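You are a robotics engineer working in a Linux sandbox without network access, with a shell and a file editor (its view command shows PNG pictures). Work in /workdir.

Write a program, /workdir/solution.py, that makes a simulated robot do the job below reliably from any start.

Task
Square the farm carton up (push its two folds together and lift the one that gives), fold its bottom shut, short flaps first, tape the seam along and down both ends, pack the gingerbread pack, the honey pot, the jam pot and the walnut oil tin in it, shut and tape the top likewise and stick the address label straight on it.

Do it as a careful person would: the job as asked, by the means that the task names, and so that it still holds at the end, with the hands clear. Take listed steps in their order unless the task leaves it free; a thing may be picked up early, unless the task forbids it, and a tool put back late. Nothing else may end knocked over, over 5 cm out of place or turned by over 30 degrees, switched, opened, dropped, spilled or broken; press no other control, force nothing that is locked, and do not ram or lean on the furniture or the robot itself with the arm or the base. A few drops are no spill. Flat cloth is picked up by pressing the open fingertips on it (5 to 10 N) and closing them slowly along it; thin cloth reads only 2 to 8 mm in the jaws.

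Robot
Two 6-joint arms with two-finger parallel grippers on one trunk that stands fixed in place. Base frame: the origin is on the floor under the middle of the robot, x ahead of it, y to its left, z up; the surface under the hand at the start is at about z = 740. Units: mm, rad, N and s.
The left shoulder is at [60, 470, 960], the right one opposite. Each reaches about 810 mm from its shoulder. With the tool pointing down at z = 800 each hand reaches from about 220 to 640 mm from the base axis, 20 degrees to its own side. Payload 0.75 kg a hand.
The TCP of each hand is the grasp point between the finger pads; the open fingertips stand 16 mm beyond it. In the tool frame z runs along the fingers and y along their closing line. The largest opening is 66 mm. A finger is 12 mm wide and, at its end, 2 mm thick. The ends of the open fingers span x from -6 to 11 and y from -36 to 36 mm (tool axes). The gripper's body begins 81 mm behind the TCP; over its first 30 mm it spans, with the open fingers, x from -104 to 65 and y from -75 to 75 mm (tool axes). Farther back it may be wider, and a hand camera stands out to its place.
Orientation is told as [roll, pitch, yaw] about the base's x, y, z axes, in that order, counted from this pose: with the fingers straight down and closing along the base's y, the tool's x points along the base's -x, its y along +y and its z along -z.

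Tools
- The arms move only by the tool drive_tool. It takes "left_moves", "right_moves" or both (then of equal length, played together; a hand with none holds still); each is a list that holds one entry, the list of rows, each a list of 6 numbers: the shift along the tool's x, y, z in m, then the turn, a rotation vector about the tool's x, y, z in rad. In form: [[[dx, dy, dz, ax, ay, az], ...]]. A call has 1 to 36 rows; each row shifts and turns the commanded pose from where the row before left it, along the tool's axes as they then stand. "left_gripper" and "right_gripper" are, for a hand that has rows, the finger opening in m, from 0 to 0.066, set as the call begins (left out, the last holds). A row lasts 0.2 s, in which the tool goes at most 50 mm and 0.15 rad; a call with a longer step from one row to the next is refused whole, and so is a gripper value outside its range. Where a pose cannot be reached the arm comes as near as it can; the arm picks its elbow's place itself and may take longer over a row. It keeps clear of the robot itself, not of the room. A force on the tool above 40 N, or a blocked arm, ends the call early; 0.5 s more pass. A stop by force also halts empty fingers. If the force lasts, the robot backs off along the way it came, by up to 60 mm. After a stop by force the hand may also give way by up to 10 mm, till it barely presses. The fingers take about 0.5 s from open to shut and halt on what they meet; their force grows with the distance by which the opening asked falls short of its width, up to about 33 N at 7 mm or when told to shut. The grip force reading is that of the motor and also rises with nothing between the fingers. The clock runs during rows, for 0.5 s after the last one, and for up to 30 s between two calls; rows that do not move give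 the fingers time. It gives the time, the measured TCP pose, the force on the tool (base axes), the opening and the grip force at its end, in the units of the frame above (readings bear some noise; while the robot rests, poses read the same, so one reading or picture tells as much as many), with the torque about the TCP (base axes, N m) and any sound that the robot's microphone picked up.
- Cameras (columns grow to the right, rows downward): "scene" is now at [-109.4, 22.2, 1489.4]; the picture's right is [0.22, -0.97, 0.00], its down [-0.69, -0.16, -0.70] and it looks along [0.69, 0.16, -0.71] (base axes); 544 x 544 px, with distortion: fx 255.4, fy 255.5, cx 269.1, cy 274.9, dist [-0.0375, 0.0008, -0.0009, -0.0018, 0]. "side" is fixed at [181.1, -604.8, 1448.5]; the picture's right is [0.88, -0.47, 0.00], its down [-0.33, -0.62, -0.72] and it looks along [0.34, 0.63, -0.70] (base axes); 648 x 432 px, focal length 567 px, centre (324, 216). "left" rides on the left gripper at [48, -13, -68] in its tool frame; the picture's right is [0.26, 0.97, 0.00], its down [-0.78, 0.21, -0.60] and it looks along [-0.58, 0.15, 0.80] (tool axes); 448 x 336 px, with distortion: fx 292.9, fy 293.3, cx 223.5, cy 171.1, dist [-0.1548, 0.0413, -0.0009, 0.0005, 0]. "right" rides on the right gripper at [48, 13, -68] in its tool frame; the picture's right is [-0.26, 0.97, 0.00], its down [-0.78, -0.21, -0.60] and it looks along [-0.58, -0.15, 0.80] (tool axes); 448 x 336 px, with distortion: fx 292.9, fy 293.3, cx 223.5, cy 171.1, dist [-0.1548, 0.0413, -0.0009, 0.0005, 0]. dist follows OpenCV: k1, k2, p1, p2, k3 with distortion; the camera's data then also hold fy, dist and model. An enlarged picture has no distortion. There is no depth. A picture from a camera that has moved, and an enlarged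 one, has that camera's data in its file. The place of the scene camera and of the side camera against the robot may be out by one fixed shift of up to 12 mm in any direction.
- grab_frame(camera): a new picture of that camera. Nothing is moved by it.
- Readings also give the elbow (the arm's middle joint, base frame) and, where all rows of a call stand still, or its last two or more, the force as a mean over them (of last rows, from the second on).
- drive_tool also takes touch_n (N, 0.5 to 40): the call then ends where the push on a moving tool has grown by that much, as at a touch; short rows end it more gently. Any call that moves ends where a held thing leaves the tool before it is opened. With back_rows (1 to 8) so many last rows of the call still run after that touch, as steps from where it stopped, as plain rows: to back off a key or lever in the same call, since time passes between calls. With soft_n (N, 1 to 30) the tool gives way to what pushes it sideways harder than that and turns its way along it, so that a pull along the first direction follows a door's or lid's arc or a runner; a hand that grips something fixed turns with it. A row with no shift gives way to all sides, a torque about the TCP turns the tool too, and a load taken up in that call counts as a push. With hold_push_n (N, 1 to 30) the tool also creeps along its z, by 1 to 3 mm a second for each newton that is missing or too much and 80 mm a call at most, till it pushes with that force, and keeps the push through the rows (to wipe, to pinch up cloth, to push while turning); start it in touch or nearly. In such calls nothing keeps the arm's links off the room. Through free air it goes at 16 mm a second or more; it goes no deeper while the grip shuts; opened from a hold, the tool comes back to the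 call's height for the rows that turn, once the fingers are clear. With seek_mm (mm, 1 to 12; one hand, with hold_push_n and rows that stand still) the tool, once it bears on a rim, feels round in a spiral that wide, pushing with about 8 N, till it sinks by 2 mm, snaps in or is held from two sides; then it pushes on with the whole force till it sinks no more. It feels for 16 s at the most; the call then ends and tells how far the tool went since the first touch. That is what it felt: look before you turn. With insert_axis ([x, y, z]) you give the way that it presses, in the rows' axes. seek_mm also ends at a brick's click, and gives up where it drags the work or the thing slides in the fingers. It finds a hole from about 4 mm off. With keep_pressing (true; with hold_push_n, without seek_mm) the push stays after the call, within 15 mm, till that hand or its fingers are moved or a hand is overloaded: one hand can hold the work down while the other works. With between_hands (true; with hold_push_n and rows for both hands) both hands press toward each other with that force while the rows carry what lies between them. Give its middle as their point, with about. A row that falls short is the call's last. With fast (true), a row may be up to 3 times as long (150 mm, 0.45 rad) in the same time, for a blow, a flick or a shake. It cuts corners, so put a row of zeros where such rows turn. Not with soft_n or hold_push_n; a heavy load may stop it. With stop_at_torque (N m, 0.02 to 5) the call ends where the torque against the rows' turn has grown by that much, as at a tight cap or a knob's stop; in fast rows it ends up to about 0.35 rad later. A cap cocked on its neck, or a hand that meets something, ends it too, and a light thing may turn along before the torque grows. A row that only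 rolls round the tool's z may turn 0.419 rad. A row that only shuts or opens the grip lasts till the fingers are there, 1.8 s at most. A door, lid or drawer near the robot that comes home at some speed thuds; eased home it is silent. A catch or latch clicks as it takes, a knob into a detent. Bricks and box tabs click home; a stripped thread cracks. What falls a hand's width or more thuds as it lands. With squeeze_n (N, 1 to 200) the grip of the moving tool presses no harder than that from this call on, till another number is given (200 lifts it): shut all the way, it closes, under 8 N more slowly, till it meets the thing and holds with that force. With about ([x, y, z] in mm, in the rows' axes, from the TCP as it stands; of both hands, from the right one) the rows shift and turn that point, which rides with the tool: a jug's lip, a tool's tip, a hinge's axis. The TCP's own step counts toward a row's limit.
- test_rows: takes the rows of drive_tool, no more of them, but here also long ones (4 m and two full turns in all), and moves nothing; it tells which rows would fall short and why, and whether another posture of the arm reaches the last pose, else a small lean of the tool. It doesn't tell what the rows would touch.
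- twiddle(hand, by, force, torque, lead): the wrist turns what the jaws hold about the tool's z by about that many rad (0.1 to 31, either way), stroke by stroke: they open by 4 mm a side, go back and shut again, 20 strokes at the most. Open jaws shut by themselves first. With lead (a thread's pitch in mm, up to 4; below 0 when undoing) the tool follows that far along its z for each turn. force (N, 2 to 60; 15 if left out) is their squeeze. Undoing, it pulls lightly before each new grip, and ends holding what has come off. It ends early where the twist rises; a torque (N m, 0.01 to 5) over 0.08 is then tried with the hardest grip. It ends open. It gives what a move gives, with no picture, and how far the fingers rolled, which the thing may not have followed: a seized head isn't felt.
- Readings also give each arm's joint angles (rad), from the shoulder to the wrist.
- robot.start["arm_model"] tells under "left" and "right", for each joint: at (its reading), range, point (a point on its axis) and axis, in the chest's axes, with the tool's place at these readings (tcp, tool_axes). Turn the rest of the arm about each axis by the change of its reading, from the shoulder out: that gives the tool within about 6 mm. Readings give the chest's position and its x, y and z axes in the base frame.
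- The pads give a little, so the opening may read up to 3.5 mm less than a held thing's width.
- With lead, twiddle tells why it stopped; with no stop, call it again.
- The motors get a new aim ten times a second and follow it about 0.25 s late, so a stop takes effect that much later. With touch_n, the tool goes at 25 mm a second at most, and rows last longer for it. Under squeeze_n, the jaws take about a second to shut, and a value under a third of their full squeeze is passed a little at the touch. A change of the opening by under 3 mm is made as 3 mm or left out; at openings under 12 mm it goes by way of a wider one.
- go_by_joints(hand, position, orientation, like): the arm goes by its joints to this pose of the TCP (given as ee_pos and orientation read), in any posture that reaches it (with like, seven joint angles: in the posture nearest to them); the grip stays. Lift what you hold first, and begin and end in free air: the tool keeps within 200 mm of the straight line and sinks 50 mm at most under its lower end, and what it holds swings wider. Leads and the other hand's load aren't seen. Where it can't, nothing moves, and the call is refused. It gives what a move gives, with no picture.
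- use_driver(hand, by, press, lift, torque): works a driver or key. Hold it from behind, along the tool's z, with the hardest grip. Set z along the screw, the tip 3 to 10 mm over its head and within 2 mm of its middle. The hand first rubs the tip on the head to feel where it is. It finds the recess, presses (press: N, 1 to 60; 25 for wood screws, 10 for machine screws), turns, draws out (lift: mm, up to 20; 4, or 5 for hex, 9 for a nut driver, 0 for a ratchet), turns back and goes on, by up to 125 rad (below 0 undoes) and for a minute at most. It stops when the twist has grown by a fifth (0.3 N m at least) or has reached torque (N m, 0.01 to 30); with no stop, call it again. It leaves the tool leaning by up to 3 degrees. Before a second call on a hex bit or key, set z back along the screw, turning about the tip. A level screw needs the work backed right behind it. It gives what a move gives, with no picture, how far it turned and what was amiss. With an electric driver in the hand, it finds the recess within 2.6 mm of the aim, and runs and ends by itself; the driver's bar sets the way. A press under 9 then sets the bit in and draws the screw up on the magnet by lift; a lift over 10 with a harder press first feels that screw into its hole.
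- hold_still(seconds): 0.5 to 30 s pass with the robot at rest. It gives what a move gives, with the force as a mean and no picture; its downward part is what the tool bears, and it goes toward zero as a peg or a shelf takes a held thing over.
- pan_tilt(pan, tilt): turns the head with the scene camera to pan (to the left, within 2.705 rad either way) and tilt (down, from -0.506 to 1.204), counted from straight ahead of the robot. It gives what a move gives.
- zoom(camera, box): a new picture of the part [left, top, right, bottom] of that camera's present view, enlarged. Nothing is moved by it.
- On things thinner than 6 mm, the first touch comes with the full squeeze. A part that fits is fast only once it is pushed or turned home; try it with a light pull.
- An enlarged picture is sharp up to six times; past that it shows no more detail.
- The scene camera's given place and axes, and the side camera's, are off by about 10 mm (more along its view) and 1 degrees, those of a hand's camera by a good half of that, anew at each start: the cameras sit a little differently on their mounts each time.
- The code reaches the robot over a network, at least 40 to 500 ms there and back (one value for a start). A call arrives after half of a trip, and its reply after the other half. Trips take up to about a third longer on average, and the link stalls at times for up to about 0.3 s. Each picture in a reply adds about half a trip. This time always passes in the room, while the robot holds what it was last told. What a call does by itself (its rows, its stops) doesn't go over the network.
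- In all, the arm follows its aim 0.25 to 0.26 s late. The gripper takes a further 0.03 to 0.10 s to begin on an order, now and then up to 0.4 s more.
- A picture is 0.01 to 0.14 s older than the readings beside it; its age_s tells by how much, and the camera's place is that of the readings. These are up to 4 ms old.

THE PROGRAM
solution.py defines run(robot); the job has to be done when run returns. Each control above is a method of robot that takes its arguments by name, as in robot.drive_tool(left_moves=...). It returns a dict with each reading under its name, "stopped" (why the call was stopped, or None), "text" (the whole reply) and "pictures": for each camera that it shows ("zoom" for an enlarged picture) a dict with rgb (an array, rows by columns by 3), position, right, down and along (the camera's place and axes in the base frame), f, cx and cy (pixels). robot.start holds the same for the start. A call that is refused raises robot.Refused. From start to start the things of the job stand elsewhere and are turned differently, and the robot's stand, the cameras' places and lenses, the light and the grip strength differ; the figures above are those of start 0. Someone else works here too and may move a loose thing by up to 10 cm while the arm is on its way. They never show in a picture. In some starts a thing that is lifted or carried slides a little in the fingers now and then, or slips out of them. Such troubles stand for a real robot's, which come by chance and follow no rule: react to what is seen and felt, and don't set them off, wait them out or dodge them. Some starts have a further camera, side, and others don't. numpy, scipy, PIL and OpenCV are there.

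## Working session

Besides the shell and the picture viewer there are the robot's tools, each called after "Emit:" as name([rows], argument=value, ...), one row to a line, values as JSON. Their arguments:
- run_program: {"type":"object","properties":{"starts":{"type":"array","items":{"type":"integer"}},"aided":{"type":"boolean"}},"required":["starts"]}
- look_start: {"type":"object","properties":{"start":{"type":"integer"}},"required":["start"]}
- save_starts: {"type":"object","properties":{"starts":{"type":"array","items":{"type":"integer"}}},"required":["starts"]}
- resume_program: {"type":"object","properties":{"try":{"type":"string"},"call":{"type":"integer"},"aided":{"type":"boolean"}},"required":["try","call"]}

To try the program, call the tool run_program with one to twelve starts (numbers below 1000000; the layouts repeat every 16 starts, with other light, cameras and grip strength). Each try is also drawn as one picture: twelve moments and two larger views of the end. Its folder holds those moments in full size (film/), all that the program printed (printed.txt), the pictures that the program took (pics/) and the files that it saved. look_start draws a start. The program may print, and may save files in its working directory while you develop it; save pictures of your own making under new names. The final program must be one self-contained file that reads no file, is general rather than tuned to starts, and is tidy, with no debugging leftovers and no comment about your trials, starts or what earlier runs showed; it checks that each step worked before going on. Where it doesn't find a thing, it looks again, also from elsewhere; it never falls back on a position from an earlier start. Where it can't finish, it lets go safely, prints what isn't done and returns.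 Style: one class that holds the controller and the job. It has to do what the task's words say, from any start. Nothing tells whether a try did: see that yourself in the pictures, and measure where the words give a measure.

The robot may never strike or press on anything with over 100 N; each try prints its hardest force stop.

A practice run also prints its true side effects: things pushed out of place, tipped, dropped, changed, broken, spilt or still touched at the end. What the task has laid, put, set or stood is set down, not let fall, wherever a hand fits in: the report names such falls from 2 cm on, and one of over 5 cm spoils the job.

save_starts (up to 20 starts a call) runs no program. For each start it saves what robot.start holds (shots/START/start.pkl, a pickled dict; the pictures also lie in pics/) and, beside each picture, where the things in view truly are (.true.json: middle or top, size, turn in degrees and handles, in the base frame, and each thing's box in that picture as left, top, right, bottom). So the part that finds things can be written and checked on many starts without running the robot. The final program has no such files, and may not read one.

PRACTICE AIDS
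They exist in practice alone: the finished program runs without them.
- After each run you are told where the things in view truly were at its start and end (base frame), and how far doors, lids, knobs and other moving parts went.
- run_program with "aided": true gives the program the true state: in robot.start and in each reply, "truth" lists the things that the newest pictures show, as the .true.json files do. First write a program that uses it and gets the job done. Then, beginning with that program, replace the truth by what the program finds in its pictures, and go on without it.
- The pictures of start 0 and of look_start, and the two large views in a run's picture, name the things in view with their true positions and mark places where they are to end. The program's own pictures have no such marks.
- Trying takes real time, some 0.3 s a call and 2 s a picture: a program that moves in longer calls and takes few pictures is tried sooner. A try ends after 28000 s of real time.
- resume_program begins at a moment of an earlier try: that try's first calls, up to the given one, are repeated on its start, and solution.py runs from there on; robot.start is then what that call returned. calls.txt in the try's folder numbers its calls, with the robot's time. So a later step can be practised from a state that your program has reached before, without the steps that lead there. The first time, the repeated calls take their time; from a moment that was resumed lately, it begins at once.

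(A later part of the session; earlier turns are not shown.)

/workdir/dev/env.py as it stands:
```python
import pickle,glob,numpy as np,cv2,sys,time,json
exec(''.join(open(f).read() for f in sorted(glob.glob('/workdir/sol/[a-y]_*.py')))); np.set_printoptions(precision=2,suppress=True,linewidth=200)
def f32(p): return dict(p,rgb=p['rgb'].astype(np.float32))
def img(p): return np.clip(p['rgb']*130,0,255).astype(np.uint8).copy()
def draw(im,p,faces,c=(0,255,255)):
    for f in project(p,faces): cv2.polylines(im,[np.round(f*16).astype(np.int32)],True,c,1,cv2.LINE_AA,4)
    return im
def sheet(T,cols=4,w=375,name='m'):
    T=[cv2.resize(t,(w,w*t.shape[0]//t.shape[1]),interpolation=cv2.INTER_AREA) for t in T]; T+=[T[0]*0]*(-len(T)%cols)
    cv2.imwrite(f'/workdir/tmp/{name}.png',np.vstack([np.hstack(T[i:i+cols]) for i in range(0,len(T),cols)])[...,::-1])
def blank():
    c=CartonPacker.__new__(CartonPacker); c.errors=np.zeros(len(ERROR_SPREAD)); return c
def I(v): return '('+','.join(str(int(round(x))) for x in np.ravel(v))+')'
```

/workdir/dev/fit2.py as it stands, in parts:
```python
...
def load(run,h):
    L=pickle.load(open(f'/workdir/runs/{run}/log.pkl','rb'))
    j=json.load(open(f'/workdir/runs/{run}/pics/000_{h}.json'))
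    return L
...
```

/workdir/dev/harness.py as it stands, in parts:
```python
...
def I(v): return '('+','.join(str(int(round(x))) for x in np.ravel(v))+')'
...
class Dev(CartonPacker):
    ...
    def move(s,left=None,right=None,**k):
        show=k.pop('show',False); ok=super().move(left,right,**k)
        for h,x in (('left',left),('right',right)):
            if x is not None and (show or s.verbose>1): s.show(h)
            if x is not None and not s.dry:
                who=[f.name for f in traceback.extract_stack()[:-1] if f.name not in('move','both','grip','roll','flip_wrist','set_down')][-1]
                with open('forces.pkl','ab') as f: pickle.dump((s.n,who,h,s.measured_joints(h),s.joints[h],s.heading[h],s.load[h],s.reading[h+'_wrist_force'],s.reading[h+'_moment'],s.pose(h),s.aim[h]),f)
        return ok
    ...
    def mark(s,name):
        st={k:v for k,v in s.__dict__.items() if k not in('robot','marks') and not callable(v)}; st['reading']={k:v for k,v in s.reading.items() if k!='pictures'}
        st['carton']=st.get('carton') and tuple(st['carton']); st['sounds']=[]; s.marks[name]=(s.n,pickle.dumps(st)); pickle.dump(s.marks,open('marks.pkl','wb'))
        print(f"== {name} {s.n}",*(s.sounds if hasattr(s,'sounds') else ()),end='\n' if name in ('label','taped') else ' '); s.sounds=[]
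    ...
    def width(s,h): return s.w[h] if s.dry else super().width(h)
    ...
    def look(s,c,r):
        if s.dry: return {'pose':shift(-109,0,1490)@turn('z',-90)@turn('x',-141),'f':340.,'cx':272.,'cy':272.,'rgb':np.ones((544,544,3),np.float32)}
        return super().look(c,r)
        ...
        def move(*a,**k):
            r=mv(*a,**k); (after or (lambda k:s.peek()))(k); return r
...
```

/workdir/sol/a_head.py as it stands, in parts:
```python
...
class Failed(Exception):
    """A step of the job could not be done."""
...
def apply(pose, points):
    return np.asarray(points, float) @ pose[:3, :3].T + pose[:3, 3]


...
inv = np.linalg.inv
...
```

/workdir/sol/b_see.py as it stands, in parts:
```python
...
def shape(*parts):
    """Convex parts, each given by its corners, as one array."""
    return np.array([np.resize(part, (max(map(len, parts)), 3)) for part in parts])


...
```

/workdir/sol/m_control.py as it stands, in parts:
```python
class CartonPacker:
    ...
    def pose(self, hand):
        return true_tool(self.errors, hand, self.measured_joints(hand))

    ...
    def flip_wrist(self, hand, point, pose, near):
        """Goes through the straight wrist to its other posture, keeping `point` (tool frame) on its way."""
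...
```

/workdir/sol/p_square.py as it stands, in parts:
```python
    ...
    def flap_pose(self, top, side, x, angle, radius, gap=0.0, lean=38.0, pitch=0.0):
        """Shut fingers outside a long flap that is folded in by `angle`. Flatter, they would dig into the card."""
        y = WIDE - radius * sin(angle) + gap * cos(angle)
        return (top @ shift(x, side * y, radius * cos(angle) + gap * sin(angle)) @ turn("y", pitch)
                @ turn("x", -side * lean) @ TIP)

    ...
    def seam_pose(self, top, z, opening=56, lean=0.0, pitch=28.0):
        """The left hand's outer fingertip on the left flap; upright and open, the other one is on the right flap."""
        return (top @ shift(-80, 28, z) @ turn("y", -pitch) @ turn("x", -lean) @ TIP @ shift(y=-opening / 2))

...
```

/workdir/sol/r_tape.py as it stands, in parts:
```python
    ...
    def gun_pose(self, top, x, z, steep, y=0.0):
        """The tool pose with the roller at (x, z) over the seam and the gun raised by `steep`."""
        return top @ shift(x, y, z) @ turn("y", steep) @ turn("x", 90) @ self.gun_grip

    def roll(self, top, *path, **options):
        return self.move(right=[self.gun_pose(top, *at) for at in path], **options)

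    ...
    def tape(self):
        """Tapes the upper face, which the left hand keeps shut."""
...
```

```bash
cd /workdir; cat sol/b_see.py sol/c_find.py sol/n_calibrate.py
```

```text
def project(picture, points):
    local = (np.asarray(points, float) - picture["pose"][:3, 3]) @ picture["pose"][:3, :3]
    return local[..., :2] / local[..., 2:] * picture["f"] + (picture["cx"], picture["cy"])


def on_level(picture, pixels, z):
    """Where the rays through these pixels meet the height z."""
    flat = (np.asarray(pixels, float) - (picture["cx"], picture["cy"])) / picture["f"]
    rays = np.concatenate([flat, np.ones_like(flat[..., :1])], -1) @ picture["pose"][:3, :3].T
    eye = picture["pose"][:3, 3]
    return eye + rays * (z - eye[2]) / rays[..., 2:]


def sample(image, pixels):
    pixels = np.asarray(pixels, np.float32)
    flat = pixels.reshape(len(pixels), -1, 2)
    return cv2.remap(image, flat, None, cv2.INTER_LINEAR, borderValue=np.nan).reshape(pixels.shape[:-1])


def prism(lower, upper):
    """The side faces between two rings of points."""
    lower, upper = np.asarray(lower, float), np.asarray(upper, float)
    return np.stack([lower, np.roll(lower, -1, 0), np.roll(upper, -1, 0), upper], 1)


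def rectangle(x0, x1, y0, y1, z):
    return np.array([(x0, y0, z), (x1, y0, z), (x1, y1, z), (x0, y1, z)], float)


def block(x0, x1, y0, y1, z0, z1):
    return np.concatenate([rectangle(x0, x1, y0, y1, z0), rectangle(x0, x1, y0, y1, z1)])


def drum(x, y, radius, z0, z1):
    return np.array([(x + radius * cos(a), y + radius * sin(a), z) for z in (z0, z1) for a in range(0, 360, 20)])


def shape(*parts):
    """Convex parts, each given by its corners, as one array."""
    return np.array([np.resize(part, (max(map(len, parts)), 3)) for part in parts])


def paint(picture, parts):
    """Where these convex parts cover the picture."""
    mask = np.zeros(picture["rgb"].shape[:2], np.uint8)
    for corners in np.round(project(picture, parts).clip(-2000, 2000) * 16).astype(np.int32):
        cv2.fillConvexPoly(mask, cv2.convexHull(corners), 1, shift=4)
    return mask


def outline(picture, faces, spacing=5.0):
    """Points on the faces' outline in the picture: (corner, next corner, share between them), and the way out."""
    corners = project(picture, faces).reshape(-1, 2)
    first = np.arange(len(corners))
    second = first - first % 4 + (first + 1) % 4
    counts = (np.linalg.norm(corners[second] - corners, axis=1) / spacing).astype(int)
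    first, second = np.repeat(first, counts), np.repeat(second, counts)
    share = np.concatenate([(np.arange(count) + 0.5) / count for count in counts])[:, None]
    along = corners[second] - corners[first]
    pixels = corners[first] + share * along
    normal = along[:, ::-1] * (1, -1) / np.linalg.norm(along, axis=1, keepdims=True)
    mask = paint(picture, faces).astype(np.float32)
    way = sample(mask, pixels - 1.6 * normal) - sample(mask, pixels + 1.6 * normal)
    keep = np.abs(way) > 0.7
    return first[keep], second[keep], share[keep], (normal * np.sign(way)[:, None])[keep]


def between(faces, first, second, share):
    corners = faces.reshape(-1, 3)
    return corners[first] + share * (corners[second] - corners[first])


def find_edges(image, pixels, normals, reach):
    """How far along each normal the image drops by a clear step, which is 1 or more; nan where it doesn't."""
    steps = np.arange(-reach - 3, reach + 4)
    profile = sample(image, pixels[:, None] + steps[:, None] * normals[:, None])
    drop = profile[:, :-4] + profile[:, 1:-3] / 2 - profile[:, 3:-1] / 2 - profile[:, 4:]
    before, at, after = drop[:, :-2] / 1.5, drop[:, 1:-1] / 1.5, drop[:, 2:] / 1.5
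    good = (at > 1) & (at >= before) & (at > after)
    best = np.argmax(np.where(good, np.minimum(at, 2) - np.abs(steps[3:-3]) / reach, -np.inf), axis=1)
    before, at, after, good = (values[np.arange(len(best)), best] for values in (before, at, after, good))
    return np.where(good, steps[3:-3][best] + (after - before) / np.maximum(2 * (2 * at - before - after), 1e-6), np.nan)


def shift_scores(image, pixels, normals, reach):
    """For each shift of an outline in the picture, up to `reach`, the share of it that lies on clear steps."""
    padded = np.pad(image, reach + 8, constant_values=np.nan)
    size = 2 * reach + 1
    score = np.zeros((size, size), np.float32)
    for pixel, normal in zip(np.clip(pixels, 0, np.array(image.shape[::-1]) - 1), normals):
        (u, v), (s, t) = (np.round(pixel + way * normal).astype(int) + 8 for way in (-2.5, 2.5))
        score += np.nan_to_num(np.clip(padded[v:v + size, u:u + size] - padded[t:t + size, s:s + size], -1, 1))
    return score / max(1, len(pixels))


def finger_ends(width):
    """The last 30 mm of both fingers, in the tool frame."""
    return np.concatenate([prism(rectangle(-1.4, 8.9, s * width / 2, s * (width / 2 + 1.2), 16),
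                                 rectangle(-12.3, 14.5, s * (width / 2 + 3.1), s * (width / 2 + 15), -14))
                           for s in (1, -1)])


def darkness(picture):
    return -np.minimum(picture["rgb"].max(2), 1.0) / 0.14


# Ranges of hue, saturation and brightness, all against the table's grey.
COLOURS = {
    "grey": [(-180, 180, 0, 0.16, 0.68, 1.4)],
    "white": [(-180, 180, 0, 0.2, 1.45, 9)],
    "dark": [(-180, 180, 0, 0.3, 0, 0.66)],
    "card": [(48, 70, 0.26, 0.64, 0.4, 1.7)],
    "shaded card": [(40, 72, 0.3, 0.75, 0.12, 0.4)],
    "tape": [(42, 70, 0.7, 9, 0.4, 9)],
    "orange": [(25, 48, 0.25, 9, 0.4, 9), (48, 56, 0.6, 9, 0.4, 9), (56, 62, 0.6, 9, 1.42, 9)],
    "yellow": [(73, 92, 0.55, 9, 0.95, 9)],
    "purple": [(-60, -22, 0.35, 9, 0.45, 9)],
    "green": [(98, 170, 0.13, 9, 0.2, 1.3)],
    "ink": [(78, 170, 0.15, 9, 0.3, 1.3)],
    "red": [(-8, 24, 0.6, 9, 0.4, 9)],
}

# How things are told: the colour, the parts that have it, and the turn after which they look the same.
LOOKS = {
    "gingerbread pack": ("orange", shape(block(-59, 59, -23, 23, 0, 43)), 180),
    "walnut oil tin": ("green", shape(block(-22.5, 22.5, -13.7, 13.7, 1, 60)), 180),
    "honey pot": ("yellow", shape(drum(0, 0, 24.4, 48, 58)), 0),
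    "jam pot": ("purple", shape(drum(0, 0, 24.4, 48, 58)), 0),
    "tape gun": ("red", shape(drum(35, 11, 37.5, 56, 56), block(-151, -26, -25, -3, 11, 47)), 360),
    "label": ("white", shape(rectangle(-50, 50, -32, 32, 75)), 180),
    "poster": ("white", shape(apply(turn("y", -63.5), rectangle(0, 302, -210, 210, 0))), 360),
    "flat carton": ("card", shape(block(-136, 136, -190, 190, 0, 10)), 180),
}

# What tells the two ways round apart: the feeder behind the label, the print on the carton's long wall.
MARKS = {"label": (("dark",), shape(block(-26, 92, -60, 60, 0, 75))),
         "flat carton": (("ink", "red"), shape(rectangle(-50, 50, -180, -10, 10)))}


def coloured(picture, *names):
    if "tint" not in picture:
        red, green, blue = np.log(picture["rgb"] + 0.02).transpose(2, 0, 1)
        picture["tint"] = np.dstack([np.degrees(np.arctan2(green - blue, red - green)),
                                     np.hypot(green - blue, red - green), picture["rgb"].max(2)])
    return np.any([cv2.inRange(picture["tint"], span[::2], span[1::2]) for name in names for span in COLOURS[name]], 0)


def evidence_for(picture, own):
    """For each pixel: 1 where it is the thing's own, -1 on the table or the poster, a little less than 0 elsewhere."""
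    against = np.where(coloured(picture, "grey", "white"), -1.0, np.where(coloured(picture, "dark"), 0.0, -0.3))
    return cv2.GaussianBlur(np.where(own, 1.0, against).astype(np.float32), (0, 0), 1.5)


def fit_shape(picture, evidence, parts_of, start, steps, rounds=(1, 0.3)):
    """The numbers near `start` for which the parts cover the most evidence, and how much they cover."""
    def loss(scaled):
        mask = paint(picture, parts_of(scaled * steps))
        return -cv2.mean(evidence, mask)[0] * cv2.countNonZero(mask)

    scaled = np.divide(start, steps)
    for size in rounds:
        simplex = np.vstack([scaled, scaled + size * np.eye(len(steps))])
        best = minimize(loss, scaled, method="Nelder-Mead",
                        options={"initial_simplex": simplex, "xatol": size / 25, "fatol": np.inf})
        scaled = best.x
    return scaled * steps, -best.fun


def agreement(picture, own, parts):
    """How well the parts and the coloured patches that they touch match, from 0 to 1; dark pixels may hide them."""
    mask = paint(picture, parts) > 0
    patches = cv2.connectedComponents(np.uint8(own))[1]
    counts = np.bincount(patches[mask & own], minlength=patches.max() + 1)
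    touched = (counts > 0.1 * counts.sum())[patches]
    hidden = mask & ~own & coloured(picture, "dark")
    return (mask & own).sum() / max(1, ((mask | touched) & ~hidden).sum() + 0.25 * hidden.sum())


def own_pixels(picture, colour, largest=np.inf):
    """The patches of that colour, each filled out to its hull, so that the print on them is included."""
    size = int(picture["f"] / 200) | 1
    own = cv2.morphologyEx(cv2.medianBlur(np.uint8(coloured(picture, colour)), 5), cv2.MORPH_CLOSE, np.ones((size, size)))
    for contour in cv2.findContours(own, cv2.RETR_EXTERNAL, cv2.CHAIN_APPROX_SIMPLE)[0]:
        if cv2.contourArea(contour) < largest:
            cv2.fillConvexPoly(own, cv2.convexHull(contour), 1)
    return own > 0


def find_thing(picture, name, near=None):
    """The thing's pose on the table and how well it matches; the search starts at `near` or at each patch."""
    colour, parts, period = LOOKS[name]
    middle = parts[0].mean(0)
    own = own_pixels(picture, colour, 3 * (np.ptp(parts[0], axis=0).max() * picture["f"] / 750) ** 2)
    starts = []
    if near is None:
        _, _, stats, centres = cv2.connectedComponentsWithStats(np.uint8(own))
        for area, centre in zip(stats[1:, 4], on_level(picture, centres[1:], TABLE + middle[2])):
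            expected = paint(picture, parts[:1] - middle + centre).sum()
            if 150 < centre[0] < 950 and abs(centre[1]) < 750 and 0.25 * expected < area < 2.5 * expected:
                starts += [[place(*centre[:2], TABLE, yaw) @ shift(*-middle[:2]) for yaw in range(0, period or 1, 30)]]
    else:
        starts = [[near]]
    evidence, found = evidence_for(picture, own), []
    steps = np.array([np.ptp(parts[0], axis=0).max() / 10] * 2 + [10] * (period > 0))

    def parts_of(numbers):
        return apply(place(*numbers[:2], TABLE, *numbers[2:]), parts)

    for poses in starts:
        tries = [fit_shape(picture, evidence, parts_of, (*pose[:2, 3], yaw_of(pose))[:len(steps)], steps, (1,))
                 for pose in poses]
        numbers = fit_shape(picture, evidence, parts_of, max(tries, key=lambda fit: fit[1])[0], steps, (0.5, 0.15))[0]
        found.append((place(*numbers[:2], TABLE, *numbers[2:]), agreement(picture, own, parts_of(numbers))))
    pose, match = max(found, key=lambda fit: fit[1], default=(None, 0.0))
    if name in MARKS and match:
        colours, mark = MARKS[name]
        marked = coloured(picture, *colours)
        pose = max(pose, pose @ turn("z", 180), key=lambda way: marked[paint(picture, apply(way, mark)) > 0].sum())
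    return pose, match

    # ---------------------------------------------------------------- seeing

    def look(self, centre, radius):
        """An enlarged picture of the scene camera round a point, its colours relative to the table's grey."""
        view = true_view(self.errors, self.scene)
        size = view["rgb"].shape[1::-1]
        half = min(int(radius * view["f"] / apply(inv(view["pose"]), centre)[2]), min(size) // 2)
        u, v = np.clip(project(view, centre), half, np.subtract(size, half)).astype(int).tolist()
        picture = self.call("zoom", camera="scene", box=[u - half, v - half, u + half, v + half])["pictures"]["zoom"]
        colours = cv2.GaussianBlur(picture["rgb"].astype(np.float32), (0, 0), 0.7) / self.grey
        return true_view(self.errors, dict(picture, rgb=colours))

    def park(self, *hands):
        for hand in hands:
            self.swing(hand, place(330, SIDE[hand] * 470, 1130) @ DOWN, USUAL_POSTURE)

    def aim_head(self):
        """Turns the head to the table, where it stays, and takes the table's commonest colour as its grey."""
        self.call("pan_tilt", pan=-0.05, tilt=0.9)
        self.park(*SIDE)
        self.scene = self.call("grab_frame", camera="scene")["pictures"]["scene"]
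        picture = self.look((420, 0, TABLE), 500)
        grid = [(x, y, TABLE) for x in range(260, 640, 8) for y in range(-480, 481, 8)]
        u, v = np.clip(project(picture, grid), 0, np.subtract(picture["rgb"].shape[1::-1], 1)).astype(int).T
        colours = np.log(picture["rgb"][v, u] + 1)
        tints = colours - colours.mean(1, keepdims=True)
        alike = [np.linalg.norm(tints - tint, axis=1) < 0.05 for tint in tints[::23]]
        self.grey = np.exp(np.median(colours[max(alike, key=np.sum)], axis=0))

    def match_fingers(self, hand, joints, width, picture, reach):
        """Points on the outline of the fingers (tool frame), the way out and where they are seen; or None."""
        picture, tool, faces = true_view(self.errors, picture), true_tool(self.errors, hand, joints), finger_ends(width)
        *where, normals = outline(picture, apply(tool, faces), 3)
        points = between(faces, *where)
        points, normals = points[points[:, 2] > -12], normals[points[:, 2] > -12]
        pixels, image = project(picture, apply(tool, points)), darkness(picture)
        fingers, play = (points[:, 1] > 0, points[:, 1] < 0), np.ones((1 + reach // 6,) * 2)
        scores = [shift_scores(image, pixels[finger], normals[finger], reach) for finger in fingers]
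        together = sum(cv2.dilate(score, play) for score in scores)
        near = cv2.dilate(np.uint8(together == together.max()), play)
        for finger, score in zip(fingers, scores):
            pixels[finger] += np.subtract(cv2.minMaxLoc(score, near)[3], reach)
        edges = find_edges(image, pixels, normals, 4)
        seen = np.isfinite(edges)
        if together.max() < 1.3 or seen.mean() < 0.6:
            return None
        return points[seen], normals[seen], (pixels + edges[:, None] * normals)[seen]

    def fit_errors(self, views, reach):
        """Fits the errors of the arms and the camera to pictures of the fingers; gives the hands of those that fit."""
        found = [(view, self.match_fingers(*view, reach)) for view in views]
        found = [(*view, *match) for view, match in found if match]

        def misfits(errors):
            return [np.sum((project(true_view(errors, picture), apply(true_tool(errors, hand, joints), points)) - seen)
                           * normals, axis=1) for hand, joints, _, picture, points, normals, seen in found]

        def residuals(scaled):
            parts = misfits(ERROR_SPREAD @ scaled)
            return np.concatenate([part / np.sqrt(len(part) / 6) for part in parts] + [scaled / 2])

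        start = np.linalg.solve(ERROR_SPREAD, self.errors)
        self.errors = ERROR_SPREAD @ least_squares(residuals, start, loss="soft_l1", f_scale=0.7, max_nfev=12).x
        return [view[0] for view, part in zip(found, misfits(self.errors)) if np.median(np.abs(part)) < 2]

    def calibrate(self):
        """Finds how far the arms and the camera are from where they are read, by looking at the fingertips."""
        self.grip(left=66, right=66)
        views = []
        for _ in range(2):
            for hand, side in SIDE.items():
                for x, y, z, lean, pitch, yaw in SHOWING:
                    self.swing(hand, place(x, side * y, z) @ turn("y", pitch) @ turn("x", -side * lean)
                               @ turn("z", -side * yaw) @ TIP, USUAL_POSTURE)
                    picture = self.look(self.pose(hand)[:3, 3], 105)
                    views.append((hand, self.measured_joints(hand), self.width(hand), picture))
                self.park(hand)
            for reach in (150, 30, 6):
                fitting = self.fit_errors(views, reach)
            self.park(*SIDE)
            if all(fitting.count(hand) >= 6 for hand in SIDE):
                return
        raise Failed("the fingertips can't be made out")
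```

```bash
cd /workdir; cat tmp/f.py; for s in 6 10 14 3; do echo == $s; python3 tmp/f.py 103_start$s lay_tape | head -14; done
```

```text
exec(open('/workdir/dev/env.py').read())
for fn in sorted(glob.glob(f'/workdir/runs/{sys.argv[1]}*/forces.pkl')):
    f=open(fn,'rb'); print(fn.split('/')[-2]); last=None
    while True:
        try: n,who,h,qm,q,hd,load,F,M,p,a=pickle.load(f)
        except EOFError: break
        if who in sys.argv[2:]: print(('\n' if n!=last else '')+f" {n} {h[0]} tip{I(apply(p,(0,0,16)))} e{I(apply(p,(0,0,16))-apply(a,(0,0,16)))} F{I(F)}",end=''); last=n
    print()
== 6
103_start6

 215 r tip(505,-78,1085) e(1,0,1) F(0,1,-1)
 216 r tip(484,-79,1086) e(8,-7,3) F(18,5,-2)
 217 r tip(439,-68,1145) e(-1,-2,13) F(11,6,6)
 218 r tip(332,-47,1146) e(-1,-3,14) F(7,6,6)
 219 l tip(265,-47,966) e(-3,1,4) F(-1,4,-5)
 220 l tip(318,-7,934) e(1,-2,14) F(2,-1,16)
 221 r tip(302,-37,1166) e(0,0,-1) F(7,9,1)
 222 r tip(217,-23,1120) e(-1,-1,-1) F(1,-8,-6)
 223 r tip(230,-22,1076) e(2,1,12) F(-2,2,7)
 224 r tip(116,0,1073) e(1,1,9) F(4,-7,1)
 225 r tip(119,-2,1070) e(-7,1,-1) F(-8,10,-3)
 226 r tip(121,-2,1035) e(-5,1,-1) F(-6,2,1)
== 10
103_start10

 216 r tip(512,-80,1093) e(1,-1,1) F(-1,0,0)
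 217 r tip(491,-78,1093) e(7,-4,1) F(20,7,1)
 218 r tip(445,-70,1155) e(-1,-3,15) F(13,7,9)
 219 r tip(339,-49,1155) e(1,-2,15) F(8,6,8)
 220 l tip(273,-54,963) e(-2,0,1) F(-4,15,-4)
 221 l tip(324,-13,935) e(0,-3,15) F(0,-1,16)
 222 r tip(307,-41,1175) e(1,0,-1) F(8,10,3)
 223 r tip(218,-26,1123) e(0,-1,-3) F(0,-9,-9)
 224 r tip(229,-26,1081) e(1,1,12) F(-1,2,7)
 225 r tip(117,-5,1077) e(2,1,7) F(5,-8,-2)
 226 r tip(122,-7,1076) e(-4,1,0) F(-7,11,-3)
 227 r tip(122,-6,1043) e(-3,2,1) F(-5,2,2)
== 14
103_start14

 215 r tip(509,-67,1077) e(-1,-1,0) F(-1,1,0)
 216 r tip(488,-65,1077) e(6,-3,0) F(18,6,-3)
 217 r tip(451,-59,1135) e(5,-4,10) F(16,6,3)
 218 r tip(339,-38,1142) e(0,-2,17) F(9,6,7)
 219 l tip(268,-53,962) e(-2,0,0) F(-2,14,-2)
 220 l tip(318,-14,938) e(0,-5,18) F(0,0,18)
 221 r tip(309,-29,1160) e(-1,1,-1) F(8,12,1)
 222 r tip(227,-16,1117) e(-1,0,0) F(1,-10,-7)
 223 r tip(240,-17,1072) e(3,0,12) F(1,1,7)
 224 r tip(126,4,1071) e(1,1,10) F(4,-9,2)
 225 r tip(135,2,1075) e(0,1,9) F(-4,11,-1)
 226 r tip(136,4,1049) e(1,2,17) F(0,3,11)
== 3
103_start3

 285 r tip(511,-83,1087) e(0,0,2) F(1,1,0)
 286 r tip(490,-81,1086) e(7,-4,1) F(20,6,-1)
 287 r tip(447,-72,1145) e(1,-3,11) F(12,7,6)
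 288 r tip(339,-50,1145) e(0,-2,12) F(8,6,7)
 289 l tip(271,-49,964) e(-4,0,2) F(0,4,-5)
 290 l tip(326,-8,934) e(2,-2,14) F(1,-2,15)
 291 r tip(308,-42,1167) e(0,0,-2) F(8,10,3)
 292 r tip(222,-26,1121) e(-1,-1,-1) F(1,-9,-8)
 293 r tip(234,-26,1077) e(1,1,12) F(-3,2,7)
 294 r tip(122,-5,1075) e(2,0,9) F(4,-8,0)
 295 r tip(124,-5,1071) e(-6,2,0) F(-8,12,-3)
 296 r tip(126,-4,1038) e(-5,3,0) F(-6,1,2)
```

```bash
cd /workdir; grep -h "taped\|gun" runs/103_start*/printed.txt runs/102*/printed.txt | cut -c1-260; ls runs/103_start10 runs/103_start10/film | head -40; cat tmp/w.py; cat dev/strain.py | head -40
```

```text
== squared 127 == standing 142 == shut 205     gun (-215,33,-6) (0,-1,-1) (-1,1,0)
== taped 238 218:r 219:rr 224:r 225:rr 226:r 229:snap
== squared 126 == standing 141 == shut 204     gun (-197,33,-16) (0,8,2) (-9,0,6)
== taped 237 217:r 218:rr 223:r 224:rrr 225:rr 226:r 227:rsnap
== squared 196 == standing 211 == shut 274     gun (-208,33,-1) (0,-2,1) (0,-1,-3)
== taped 307 287:r 288:rr 289:r 290:rr 293:r 294:rr 295:rr 296:r 297:snap
== squared 126 == standing 141 == shut 204     gun (-205,33,-4) (0,0,0) (1,-1,-1)
== taped 237 216:r 217:rr 218:rr 223:r 224:rr 225:rr 226:r 227:snap
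== over 262 == packed 334 == topshut 357     gun (-215,33,3) (0,-11,3) (-2,0,-5)
== taped2 390 370:r 371:rrr 373:rr 376:r 377:rr 378:rr 379:rsnapr 380:snap FAILED label a pose was out of reach ['stick_label', 'take_label', 'move', 'move']
    gun (-209,33,-4) (0,0,0) (3,-2,-4)
== taped 241 219:r 220:r 221:rrr 222:rr 224:r 227:r 228:rr 231:snap
    gun (-212,33,-5) (0,-13,-1) (3,-2,-4)
== taped2 394 372:r 373:r 374:r 375:rr 378:r 380:r 381:rr 384:snap
runs/103_start10:
calls.txt
film
film.png
forces.pkl
marks.pkl
pics
printed.txt
snap_127_carton.pkl
snap_142_carton.pkl
snap_154_carton.pkl
snap_166_carton.pkl
snap_185_carton.pkl
snap_190_carton.pkl
snap_205_carton.pkl
snap_214_gun.pkl
snap_238_carton.pkl
snap_248_carton.pkl
solution.py

runs/103_start10/film:
00_0s.png
01_18s.png
02_42s.png
03_77s.png
04_95s.png
05_122s.png
06_153s.png
07_197s.png
08_249s.png
09_348s.png
10_433s.png
11_539s.png
exec(open('/workdir/dev/env.py').read())
T=[]
for a in sys.argv[1:]:
    r,ns=a.split(':')
    for n in ns.split(','):
        f=glob.glob(f'/workdir/runs/{r}/snap_{int(n):03d}_*.pkl')[0]
        p=f32(pickle.load(open(f,'rb'))[1]); im=np.clip(np.clip(p['rgb'],0,9)**0.6*150,0,255).astype(np.uint8)[90:500,90:450].copy(); cv2.putText(im,r[9:]+':'+n,(5,25),0,0.8,(255,255,0),2); T.append(im)
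sheet(T,4,330)
# dry-run the whole job and print, per step and hand: worst friction force reading, least joint margin, least gap to platform
exec(open('/workdir/dev/env.py').read()); exec(open('/workdir/dev/harness.py').read())
import io,contextlib,os
os.chdir('/workdir/tmp')
KP=np.array([43,265,227,10,37,10])
def jac(h,q):
    fr,tool=arm_frames(h,q); ax=np.array([f[:3,i]*(-SIDE[h] if i==2 else 1) for f,i in zip(fr,(2,1,1,2,1,2))])
    return np.vstack([np.cross(ax,tool[:3,3]-fr[:,:3,3]).T/1000,ax.T])
DETAIL=99
HP=hand_points(30)
class S(Dev):
    def plan_rows(s,h,poses):
        st=super().plan_rows(h,poses)
        who=[f.name for f in traceback.extract_stack()[:-1] if f.name not in('move','both','grip','roll','<dictcomp>','flip_wrist','set_down')][-1]
        r=s.rec.setdefault((s.stage,who),{}).setdefault(h,[0,9,999,None,None])
        for pose,_,q,hd in st:
            own,car=weight_torques(h,q,s.load[h]); tau=KP*(JOINT_FRICTION+FRICTION_BY_TORQUE*np.abs(own+car))*hd
            J=jac(h,q); F=np.linalg.norm(np.linalg.solve(J@J.T+1e-4*np.eye(6),J@(tau-car))[:3])
            m=np.minimum(q-JOINT_LOW,JOINT_HIGH-q)
            if F>r[0]: r[0]=F; r[3]=q
            if F>DETAIL: print('   ',who,h[0],'F%.0f j3=%.2f'%(F,q[2]),I(pose[:3,3]),'z',pose[:3,2].round(2),file=sys.stderr)
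            if m.min()<r[1]: r[1]=m.min(); r[4]=m.argmin()+1
            r[2]=min(r[2],gap(apply(pose,HP),{'platform':place(0,0)}))
        return st
    def mark(s,name): s.stage=name
def strain(n=12,first=None,last=None,lim=0):
    class Fake:
        start=pickle.load(open('/workdir/shots/12/start.pkl','rb')); number=n
        def __getattr__(s,name): return lambda **k:{'stopped':None,'text':'','pictures':{'scene':None}}
    d=S(Fake()); d.rec={}; d.stage=''
    try:
        with contextlib.redirect_stdout(io.StringIO()): d.steps(first,last)
    except Failed as e: print('FAIL',e,[f.name for f in traceback.extract_tb(e.__traceback__)][2:])
    for (stage,who),r in d.rec.items():
        if max(v[0] for v in r.values())>lim or min(v[1] for v in r.values())<0.15 or min(v[2] for v in r.values())<25:
            print(f'{stage:9}{who:18}',*[f"{h[0]} F{v[0]:3.0f} j3={v[3][2]:.2f} m{v[1]:.2f}(j{v[4]}) gap{v[2]:4.0f} |" for h,v in r.items()])
if __name__=='__main__' and len(sys.argv)>1:
    for a in sys.argv[2:]: exec(a)
    strain(int(sys.argv[1]),lim=20)
```

```bash
cd /workdir; ls runs/102*/snap*; cat dev/env.py; python3 tmp/w.py 102_start1:241,394 103_start6:237,390 103_start10:238 103_start14:237 103_start3:307
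```

```text
runs/102_start1/snap_145_carton.pkl
runs/102_start1/snap_157_carton.pkl
runs/102_start1/snap_169_carton.pkl
runs/102_start1/snap_188_carton.pkl
runs/102_start1/snap_193_carton.pkl
runs/102_start1/snap_208_carton.pkl
runs/102_start1/snap_217_gun.pkl
runs/102_start1/snap_241_carton.pkl
runs/102_start1/snap_251_carton.pkl
runs/102_start1/snap_266_carton.pkl
runs/102_start1/snap_274_carton.pkl
runs/102_start1/snap_290_carton.pkl
runs/102_start1/snap_306_carton.pkl
runs/102_start1/snap_322_carton.pkl
runs/102_start1/snap_338_carton.pkl
runs/102_start1/snap_361_carton.pkl
runs/102_start1/snap_370_gun.pkl
runs/102_start1/snap_394_carton.pkl
import pickle,glob,numpy as np,cv2,sys,time,json
exec(''.join(open(f).read() for f in sorted(glob.glob('/workdir/sol/[a-y]_*.py')))); np.set_printoptions(precision=2,suppress=True,linewidth=200)
def f32(p): return dict(p,rgb=p['rgb'].astype(np.float32))
def img(p): return np.clip(p['rgb']*130,0,255).astype(np.uint8).copy()
def draw(im,p,faces,c=(0,255,255)):
    for f in project(p,faces): cv2.polylines(im,[np.round(f*16).astype(np.int32)],True,c,1,cv2.LINE_AA,4)
    return im
def sheet(T,cols=4,w=375,name='m'):
    T=[cv2.resize(t,(w,w*t.shape[0]//t.shape[1]),interpolation=cv2.INTER_AREA) for t in T]; T+=[T[0]*0]*(-len(T)%cols)
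    cv2.imwrite(f'/workdir/tmp/{name}.png',np.vstack([np.hstack(T[i:i+cols]) for i in range(0,len(T),cols)])[...,::-1])
def blank():
    c=CartonPacker.__new__(CartonPacker); c.errors=np.zeros(len(ERROR_SPREAD)); return c
def I(v): return '('+','.join(str(int(round(x))) for x in np.ravel(v))+')'
```

View /workdir/tmp/m.png

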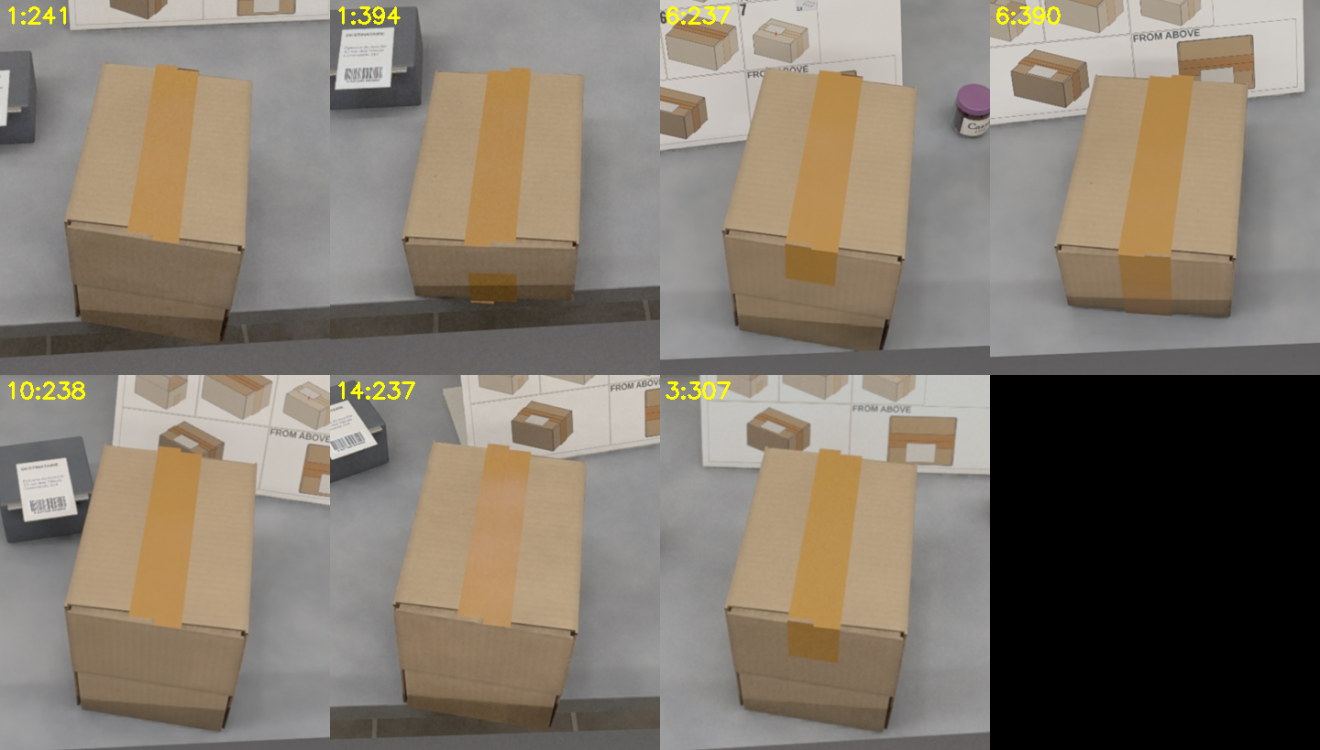

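```bash
cd /workdir; dev/b 10 <<'E'
class D(Dev):
    def lay_tape(self, top):
        self.roll(top, (132, -45, 88), step=12)
        self.roll(top, (100, -45, 89), step=5, wait=1)
        self.roll(top, (100, -2, 89), (112, 12, 86), (110, 20, 84), (101, 12, 82), (94, 1, 80), step=5)
        self.roll(top, (-15, 1, 80), step=8)
        self.move(left=self.seam_pose(top, 30), step=12)
        self.move(left=[self.flap_pose(top, 1, -75, 90, 20, 35), self.flap_pose(top, 1, -40, 90, 28, 25),
                        self.flap_pose(top, 1, -40, 90, 28, -12)], grip={"left": 0}, step=14)
        self.roll(top, (-12, 38, 78), (-5, 42, 68), step=12)
        self.flip_wrist("right", inv(self.gun_grip)[:3, 3], self.gun_pose(top, 0, 42, 38), (1.5, -0.2, 2, 1.9, -0.5, 0.4))
        self.roll(top, (10, 25, 38), (10, -14, 38), step=6)
        self.roll(top, (-105, -14, 38), step=8)
        self.top=top; self.mark('edge')
        def st(*at):
            n=len(self.heard); self.roll(top,*at,step=6,wait=1); r=apply(inv(top)@self.pose('right')@inv(self.gun_grip),(0,0,0))
            print(self.n,at[-1],I(r),'F',I(self.reading['right_wrist_force']),'M',self.reading['right_moment'],'w',self.width('right'),[h[7:] for h in self.heard[n:]])
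        st((-122,-10,38),(-138,-10,38)); self.look(apply(top,(-150,0,30)),150)
        st((-138,-20,38))
        for x in (-110,-102,-94,-86,-78):
            st((x,-20,38)); st((x,-42,38))
            if x in (-94,-78): self.look(apply(top,(-150,0,30)),150)
            st((x,-20,38))
        self.roll(top, (-128, -36, 38), (-150, -12, 38), (-160, 60, 38), (-100, 110, 45), step=14)
        self.look(apply(top,(-100,0,30)),200)
        raise Failed('end')
def run(robot):
    d=D(robot,'103_start10','shut'); d.verbose=0
    try: d.tape()
    except Failed as e: print(e,d.sounds if hasattr(d,'sounds') else '')
E
```

```text
dry ok
```

Emit:
resume_program(try="103_start10", call=205, aided=true)

```text
start 10: the program ran to its end; ended at 506 s after 42 calls; force stops 0; side effects: fp carton back bottom is still touched; fp gun is still touched; picture: runs/104_start10/film.png
truly, at the start (base frame, mm): farm carton middle [274.0, -55.0, 742.0], turned -68.0 degrees; gingerbread pack middle [279.0, 168.0, 761.0], turned 160.0 degrees; farm carton inside top [228.0, -74.0, 823.0], turned -68.0 degrees; honey pot middle [214.0, -417.0, 769.0], turned 2.0 degrees; jam pot middle [308.0, -415.0, 769.0], turned -97.0 degrees; walnut oil tin middle [340.0, 261.0, 774.0], turned 65.0 degrees; address label middle [539.0, 67.0, 815.0], turned -81.0 degrees; farm carton back wall middle [334.0, -203.0, 751.0], turned to 178.0 degrees (shut 90.0, open 0.0); farm carton left top flap middle [348.0, 8.0, 748.0], turned to 0.0 degrees (shut 90.0, open 0.0); farm carton back top flap middle [424.0, -166.0, 751.0], turned to 0.0 degrees (shut 90.0, open 0.0); farm carton front top flap middle [363.0, -18.0, 742.0], turned to 0.0 degrees (shut 90.0, open 0.0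); farm carton back bottom flap middle [245.0, -239.0, 751.0], turned to 0.0 degrees (shut 90.0, open 0.0); farm carton left wall middle [262.0, -27.0, 748.0], turned to 2.0 degrees (shut 90.0, open 0.0); label feeder middle [572.0, 72.0, 777.0], turned -81.0 degrees; farm carton left bottom flap middle [177.0, -62.0, 748.0], turned to 0.0 degrees (shut 90.0, open 0.0); leaflet middle [679.0, -241.0, 873.0], turned -104.0 degrees
truly, at the end (base frame, mm): farm carton middle [345.0, -152.0, 876.0], turned -10.0 degrees; gingerbread pack middle [305.0, 353.0, 761.0], turned 180.0 degrees; farm carton inside top [359.0, -72.0, 926.0], turned -10.0 degrees; honey pot middle [214.0, -417.0, 769.0], turned 2.0 degrees; jam pot middle [433.0, -431.0, 769.0], turned -98.0 degrees; walnut oil tin middle [340.0, 261.0, 774.0], turned 65.0 degrees; address label middle [539.0, 67.0, 815.0], turned -81.0 degrees; farm carton back bottom flap middle [373.0, -32.0, 932.0], turned to 90.3 degrees (shut 90.0, open 0.0); farm carton left bottom flap middle [292.0, -61.0, 928.0], turned to 90.0 degrees (shut 90.0, open 0.0); farm carton back wall middle [380.0, 8.0, 876.0], turned to 92.4 degrees (shut 90.0, open 0.0); red tape gun middle [188.0, -42.0, 1163.0], turned -17.0 degrees; farm carton front bottom flap middle [352.0, -112.0, 932.0], turned to 89.9 degrees (shut 90.0, open 0.0); farm carton left wall middle [253.0, -52.0, 876.0], turned to 87.6 degrees (shut 90.0, open 0.0); farm carton right bottom flap middle [433.0, -83.0, 928.0], turned to 90.0 degrees (shut 90.0, open 0.0); farm carton back top flap middle [381.0, 9.0, 780.0], turned to -1.4 degrees (shut 90.0, open 0.0); farm carton left top flap middle [253.0, -52.0, 784.0], turned to 0.0 degrees (shut 90.0, open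 0.0)
truly, parts that move: farm carton back wall turns from 90 (shut) to 0 (open) degrees: 178 at the start, 49 to 178 on the way, 92.4 at the end; farm carton left top flap turns from 90 (shut) to 0 (open) degrees: 0 at the start, 0 to 0 on the way, 0 at the end; farm carton back top flap turns from 90 (shut) to 0 (open) degrees: 0 at the start, -3.5 to 14.5 on the way, -1.4 at the end; farm carton front top flap turns from 90 (shut) to 0 (open) degrees: 0 at the start, -1.8 to 9.6 on the way, 3 at the end; farm carton back bottom flap turns from 90 (shut) to 0 (open) degrees: 0 at the start, -10.5 to 90.3 on the way, 90.3 at the end; farm carton left wall turns from 90 (shut) to 0 (open) degrees: 2 at the start, 2 to 131 on the way, 87.6 at the end; farm carton left bottom flap turns from 90 (shut) to 0 (open) degrees: 0 at the start, 0 to 115.5 on the way, 90 at the end; farm carton front bottom flap turns from 90 (shut) to 0 (open) degrees: 89.9 at the start, 89.8 to 90.3 on the way, 89.9 at the end
    gun (-213,33,-5) (0,-1,-1) (-1,0,0)
== edge 225 218:r 219:rr 224:r 225:rr 226 (-138, -10, 38) (-138,-1,-11) F (5,-9,-7) M [0.16, 0.35, 0.33] w 22.2 ['rip']
228 (-138, -20, 38) (-140,1,-20) F (0,1,2) M [0.01, 0.32, -0.31] w 22.2 []
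229 (-110, -20, 38) (-115,3,-22) F (-6,13,-3) M [0.13, 0.78, -0.12] w 22.6 []
230 (-110, -42, 38) (-113,3,-44) F (-4,2,1) M [0.08, 0.62, -0.3] w 22.9 []
231 (-110, -20, 38) (-112,0,-24) F (-1,1,-11) M [0.28, 0.7, 0.29] w 22.9 []
232 (-102, -20, 38) (-109,2,-25) F (-7,12,-4) M [0.19, 0.77, -0.33] w 22.9 []
233 (-102, -42, 38) (-107,2,-46) F (-4,2,1) M [0.13, 0.67, -0.28] w 23.3 []
234 (-102, -20, 38) (-105,1,-25) F (0,1,-12) M [0.28, 0.8, 0.34] w 23.3 []
235 (-94, -20, 38) (-102,3,-24) F (-6,10,-4) M [0.22, 0.84, -0.34] w 23.7 []
236 (-94, -42, 38) (-101,2,-45) F (-5,2,1) M [0.11, 0.76, -0.24] w 24.1 []
238 (-94, -20, 38) (-100,0,-26) F (-1,1,-11) M [0.32, 0.82, 0.37] w 24.1 []
239 (-86, -20, 38) (-97,6,-23) F (-8,12,-3) M [0.14, 0.85, -0.3] w 24.4 ['snap']
240 (-86, -42, 38) (-95,7,-40) F (-8,3,4) M [0.13, 0.7, -0.28] w 24.4 []
241 (-86, -20, 38) (-95,1,-27) F (-1,2,-12) M [0.36, 0.96, 0.51] w 24.4 []
242 (-78, -20, 38) (-92,6,-25) F (-9,11,-3) M [0.14, 1.0, -0.33] w 25.2 []
243 (-78, -42, 38) (-90,10,-39) F (-9,4,4) M [0.23, 0.71, -0.06] w 25.2 []
245 (-78, -20, 38) (-89,2,-29) F (-2,2,-13) M [0.48, 1.0, 0.49] w 25.2 []
end ['226:r', '239:snap']
```

```bash
cd /workdir; ls runs/104_start10/pics | grep png; cat > tmp/s.py <<'E'
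import sys,glob,cv2,numpy as np
# contact sheet: s.py RUN n n n ... (call numbers or negative indices)
fs=sorted(glob.glob(f'/workdir/runs/{sys.argv[1]}*/pics/*.png')); T=[]
for a in sys.argv[2:]:
    f=fs[int(a)] if a.startswith('-') else [x for x in fs if a in x.split('/')[-1]][0]
    im=cv2.imread(f); im=cv2.resize(im,(400*im.shape[1]//im.shape[0],400),interpolation=cv2.INTER_AREA); cv2.putText(im,f.split('/')[-1][:-4],(5,20),0,0.6,(0,255,255),2); T.append(im)
cv2.imwrite('/workdir/tmp/m.png',np.hstack(T))
E
python3 tmp/s.py 104 -4 -3 -2 -1
```

```text
248_zoom.png
249_zoom.png
258_zoom.png
272_zoom.png
283_zoom.png
290_zoom.png
293_zoom.png
```

View /workdir/tmp/m.png

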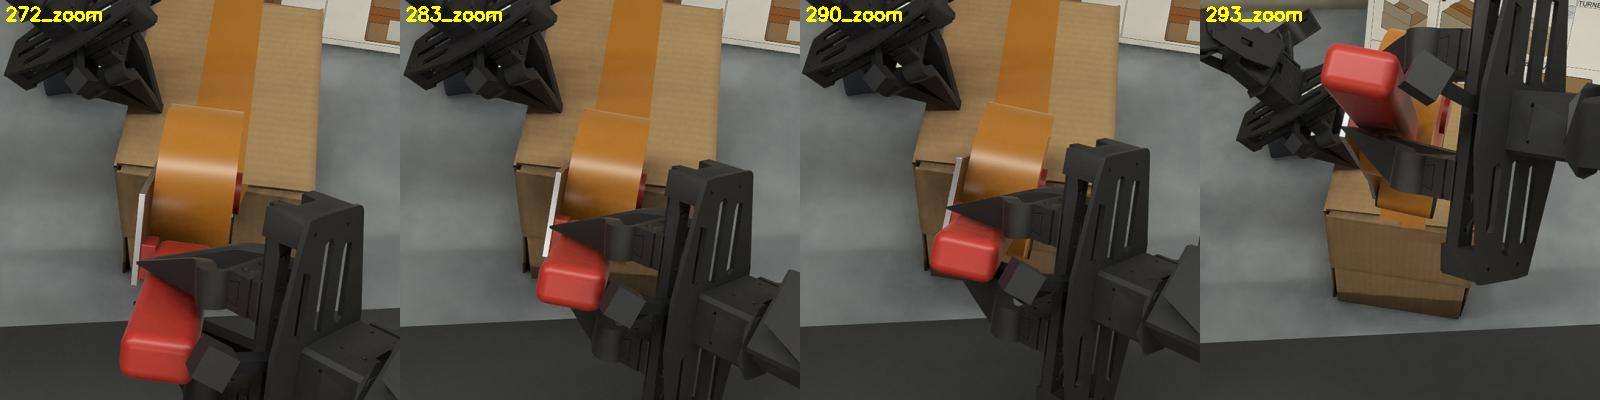

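```bash
cd /workdir; python3 - <<'E'
exec(open('dev/env.py').read())
for r in ('103_start6','103_start3','103_start10','103_start14','102_start1'):
    f=open(f'runs/{r}/forces.pkl','rb'); L=[]
    while True:
        try: x=pickle.load(f)
        except EOFError: break
        if x[1]=='lay_tape' and x[2]=='right': L.append(x)
    print(r,*[f"{x[0]}:{x[8][1]:.2f}" for x in L])
E
grep -n "zoom" runs/104_start10/calls.txt | tail -7 | cut -c1-100; python3 tmp/s.py 104 248 249 258
```

```text
103_start6 215:0.04 216:-0.66 217:0.20 218:0.15 221:0.44 222:0.31 223:-0.93 224:-0.69 225:0.94 226:0.90 227:0.16 368:-0.09 369:-0.34 370:0.02 371:0.18 374:0.46 375:0.40 376:-0.68 377:-0.58 378:1.37 379:1.40 380:0.22
103_start3 285:0.12 286:-0.40 287:0.10 288:0.17 291:0.43 292:0.33 293:-0.70 294:-0.60 295:1.02 296:0.94 297:0.26
103_start10 216:0.04 217:-0.61 218:0.25 219:0.17 222:0.36 223:0.30 224:-0.78 225:-0.56 226:0.83 227:0.69 228:0.23
103_start14 215:-0.10 216:-0.46 217:-0.47 218:-0.04 221:0.36 222:0.29 223:-0.50 224:-0.72 225:-0.36 226:-1.22 227:0.18
102_start1 219:-0.47 220:-0.70 221:0.17 222:0.08 225:0.30 226:0.28 227:-0.76 228:-0.78 229:0.78 230:0.74 231:0.26 372:0.18 373:0.02 374:0.31 375:0.10 378:0.32 379:0.34 380:-0.77 381:-0.27 382:0.57 383:0.55 384:0.24
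205:205 411.8 s zoom
206:206 412.3 s zoom
214:214 433.5 s zoom
227:227 471.4 s zoom
237:237 487.7 s zoom
244:244 498.6 s zoom
247:247 506.1 s zoom
```

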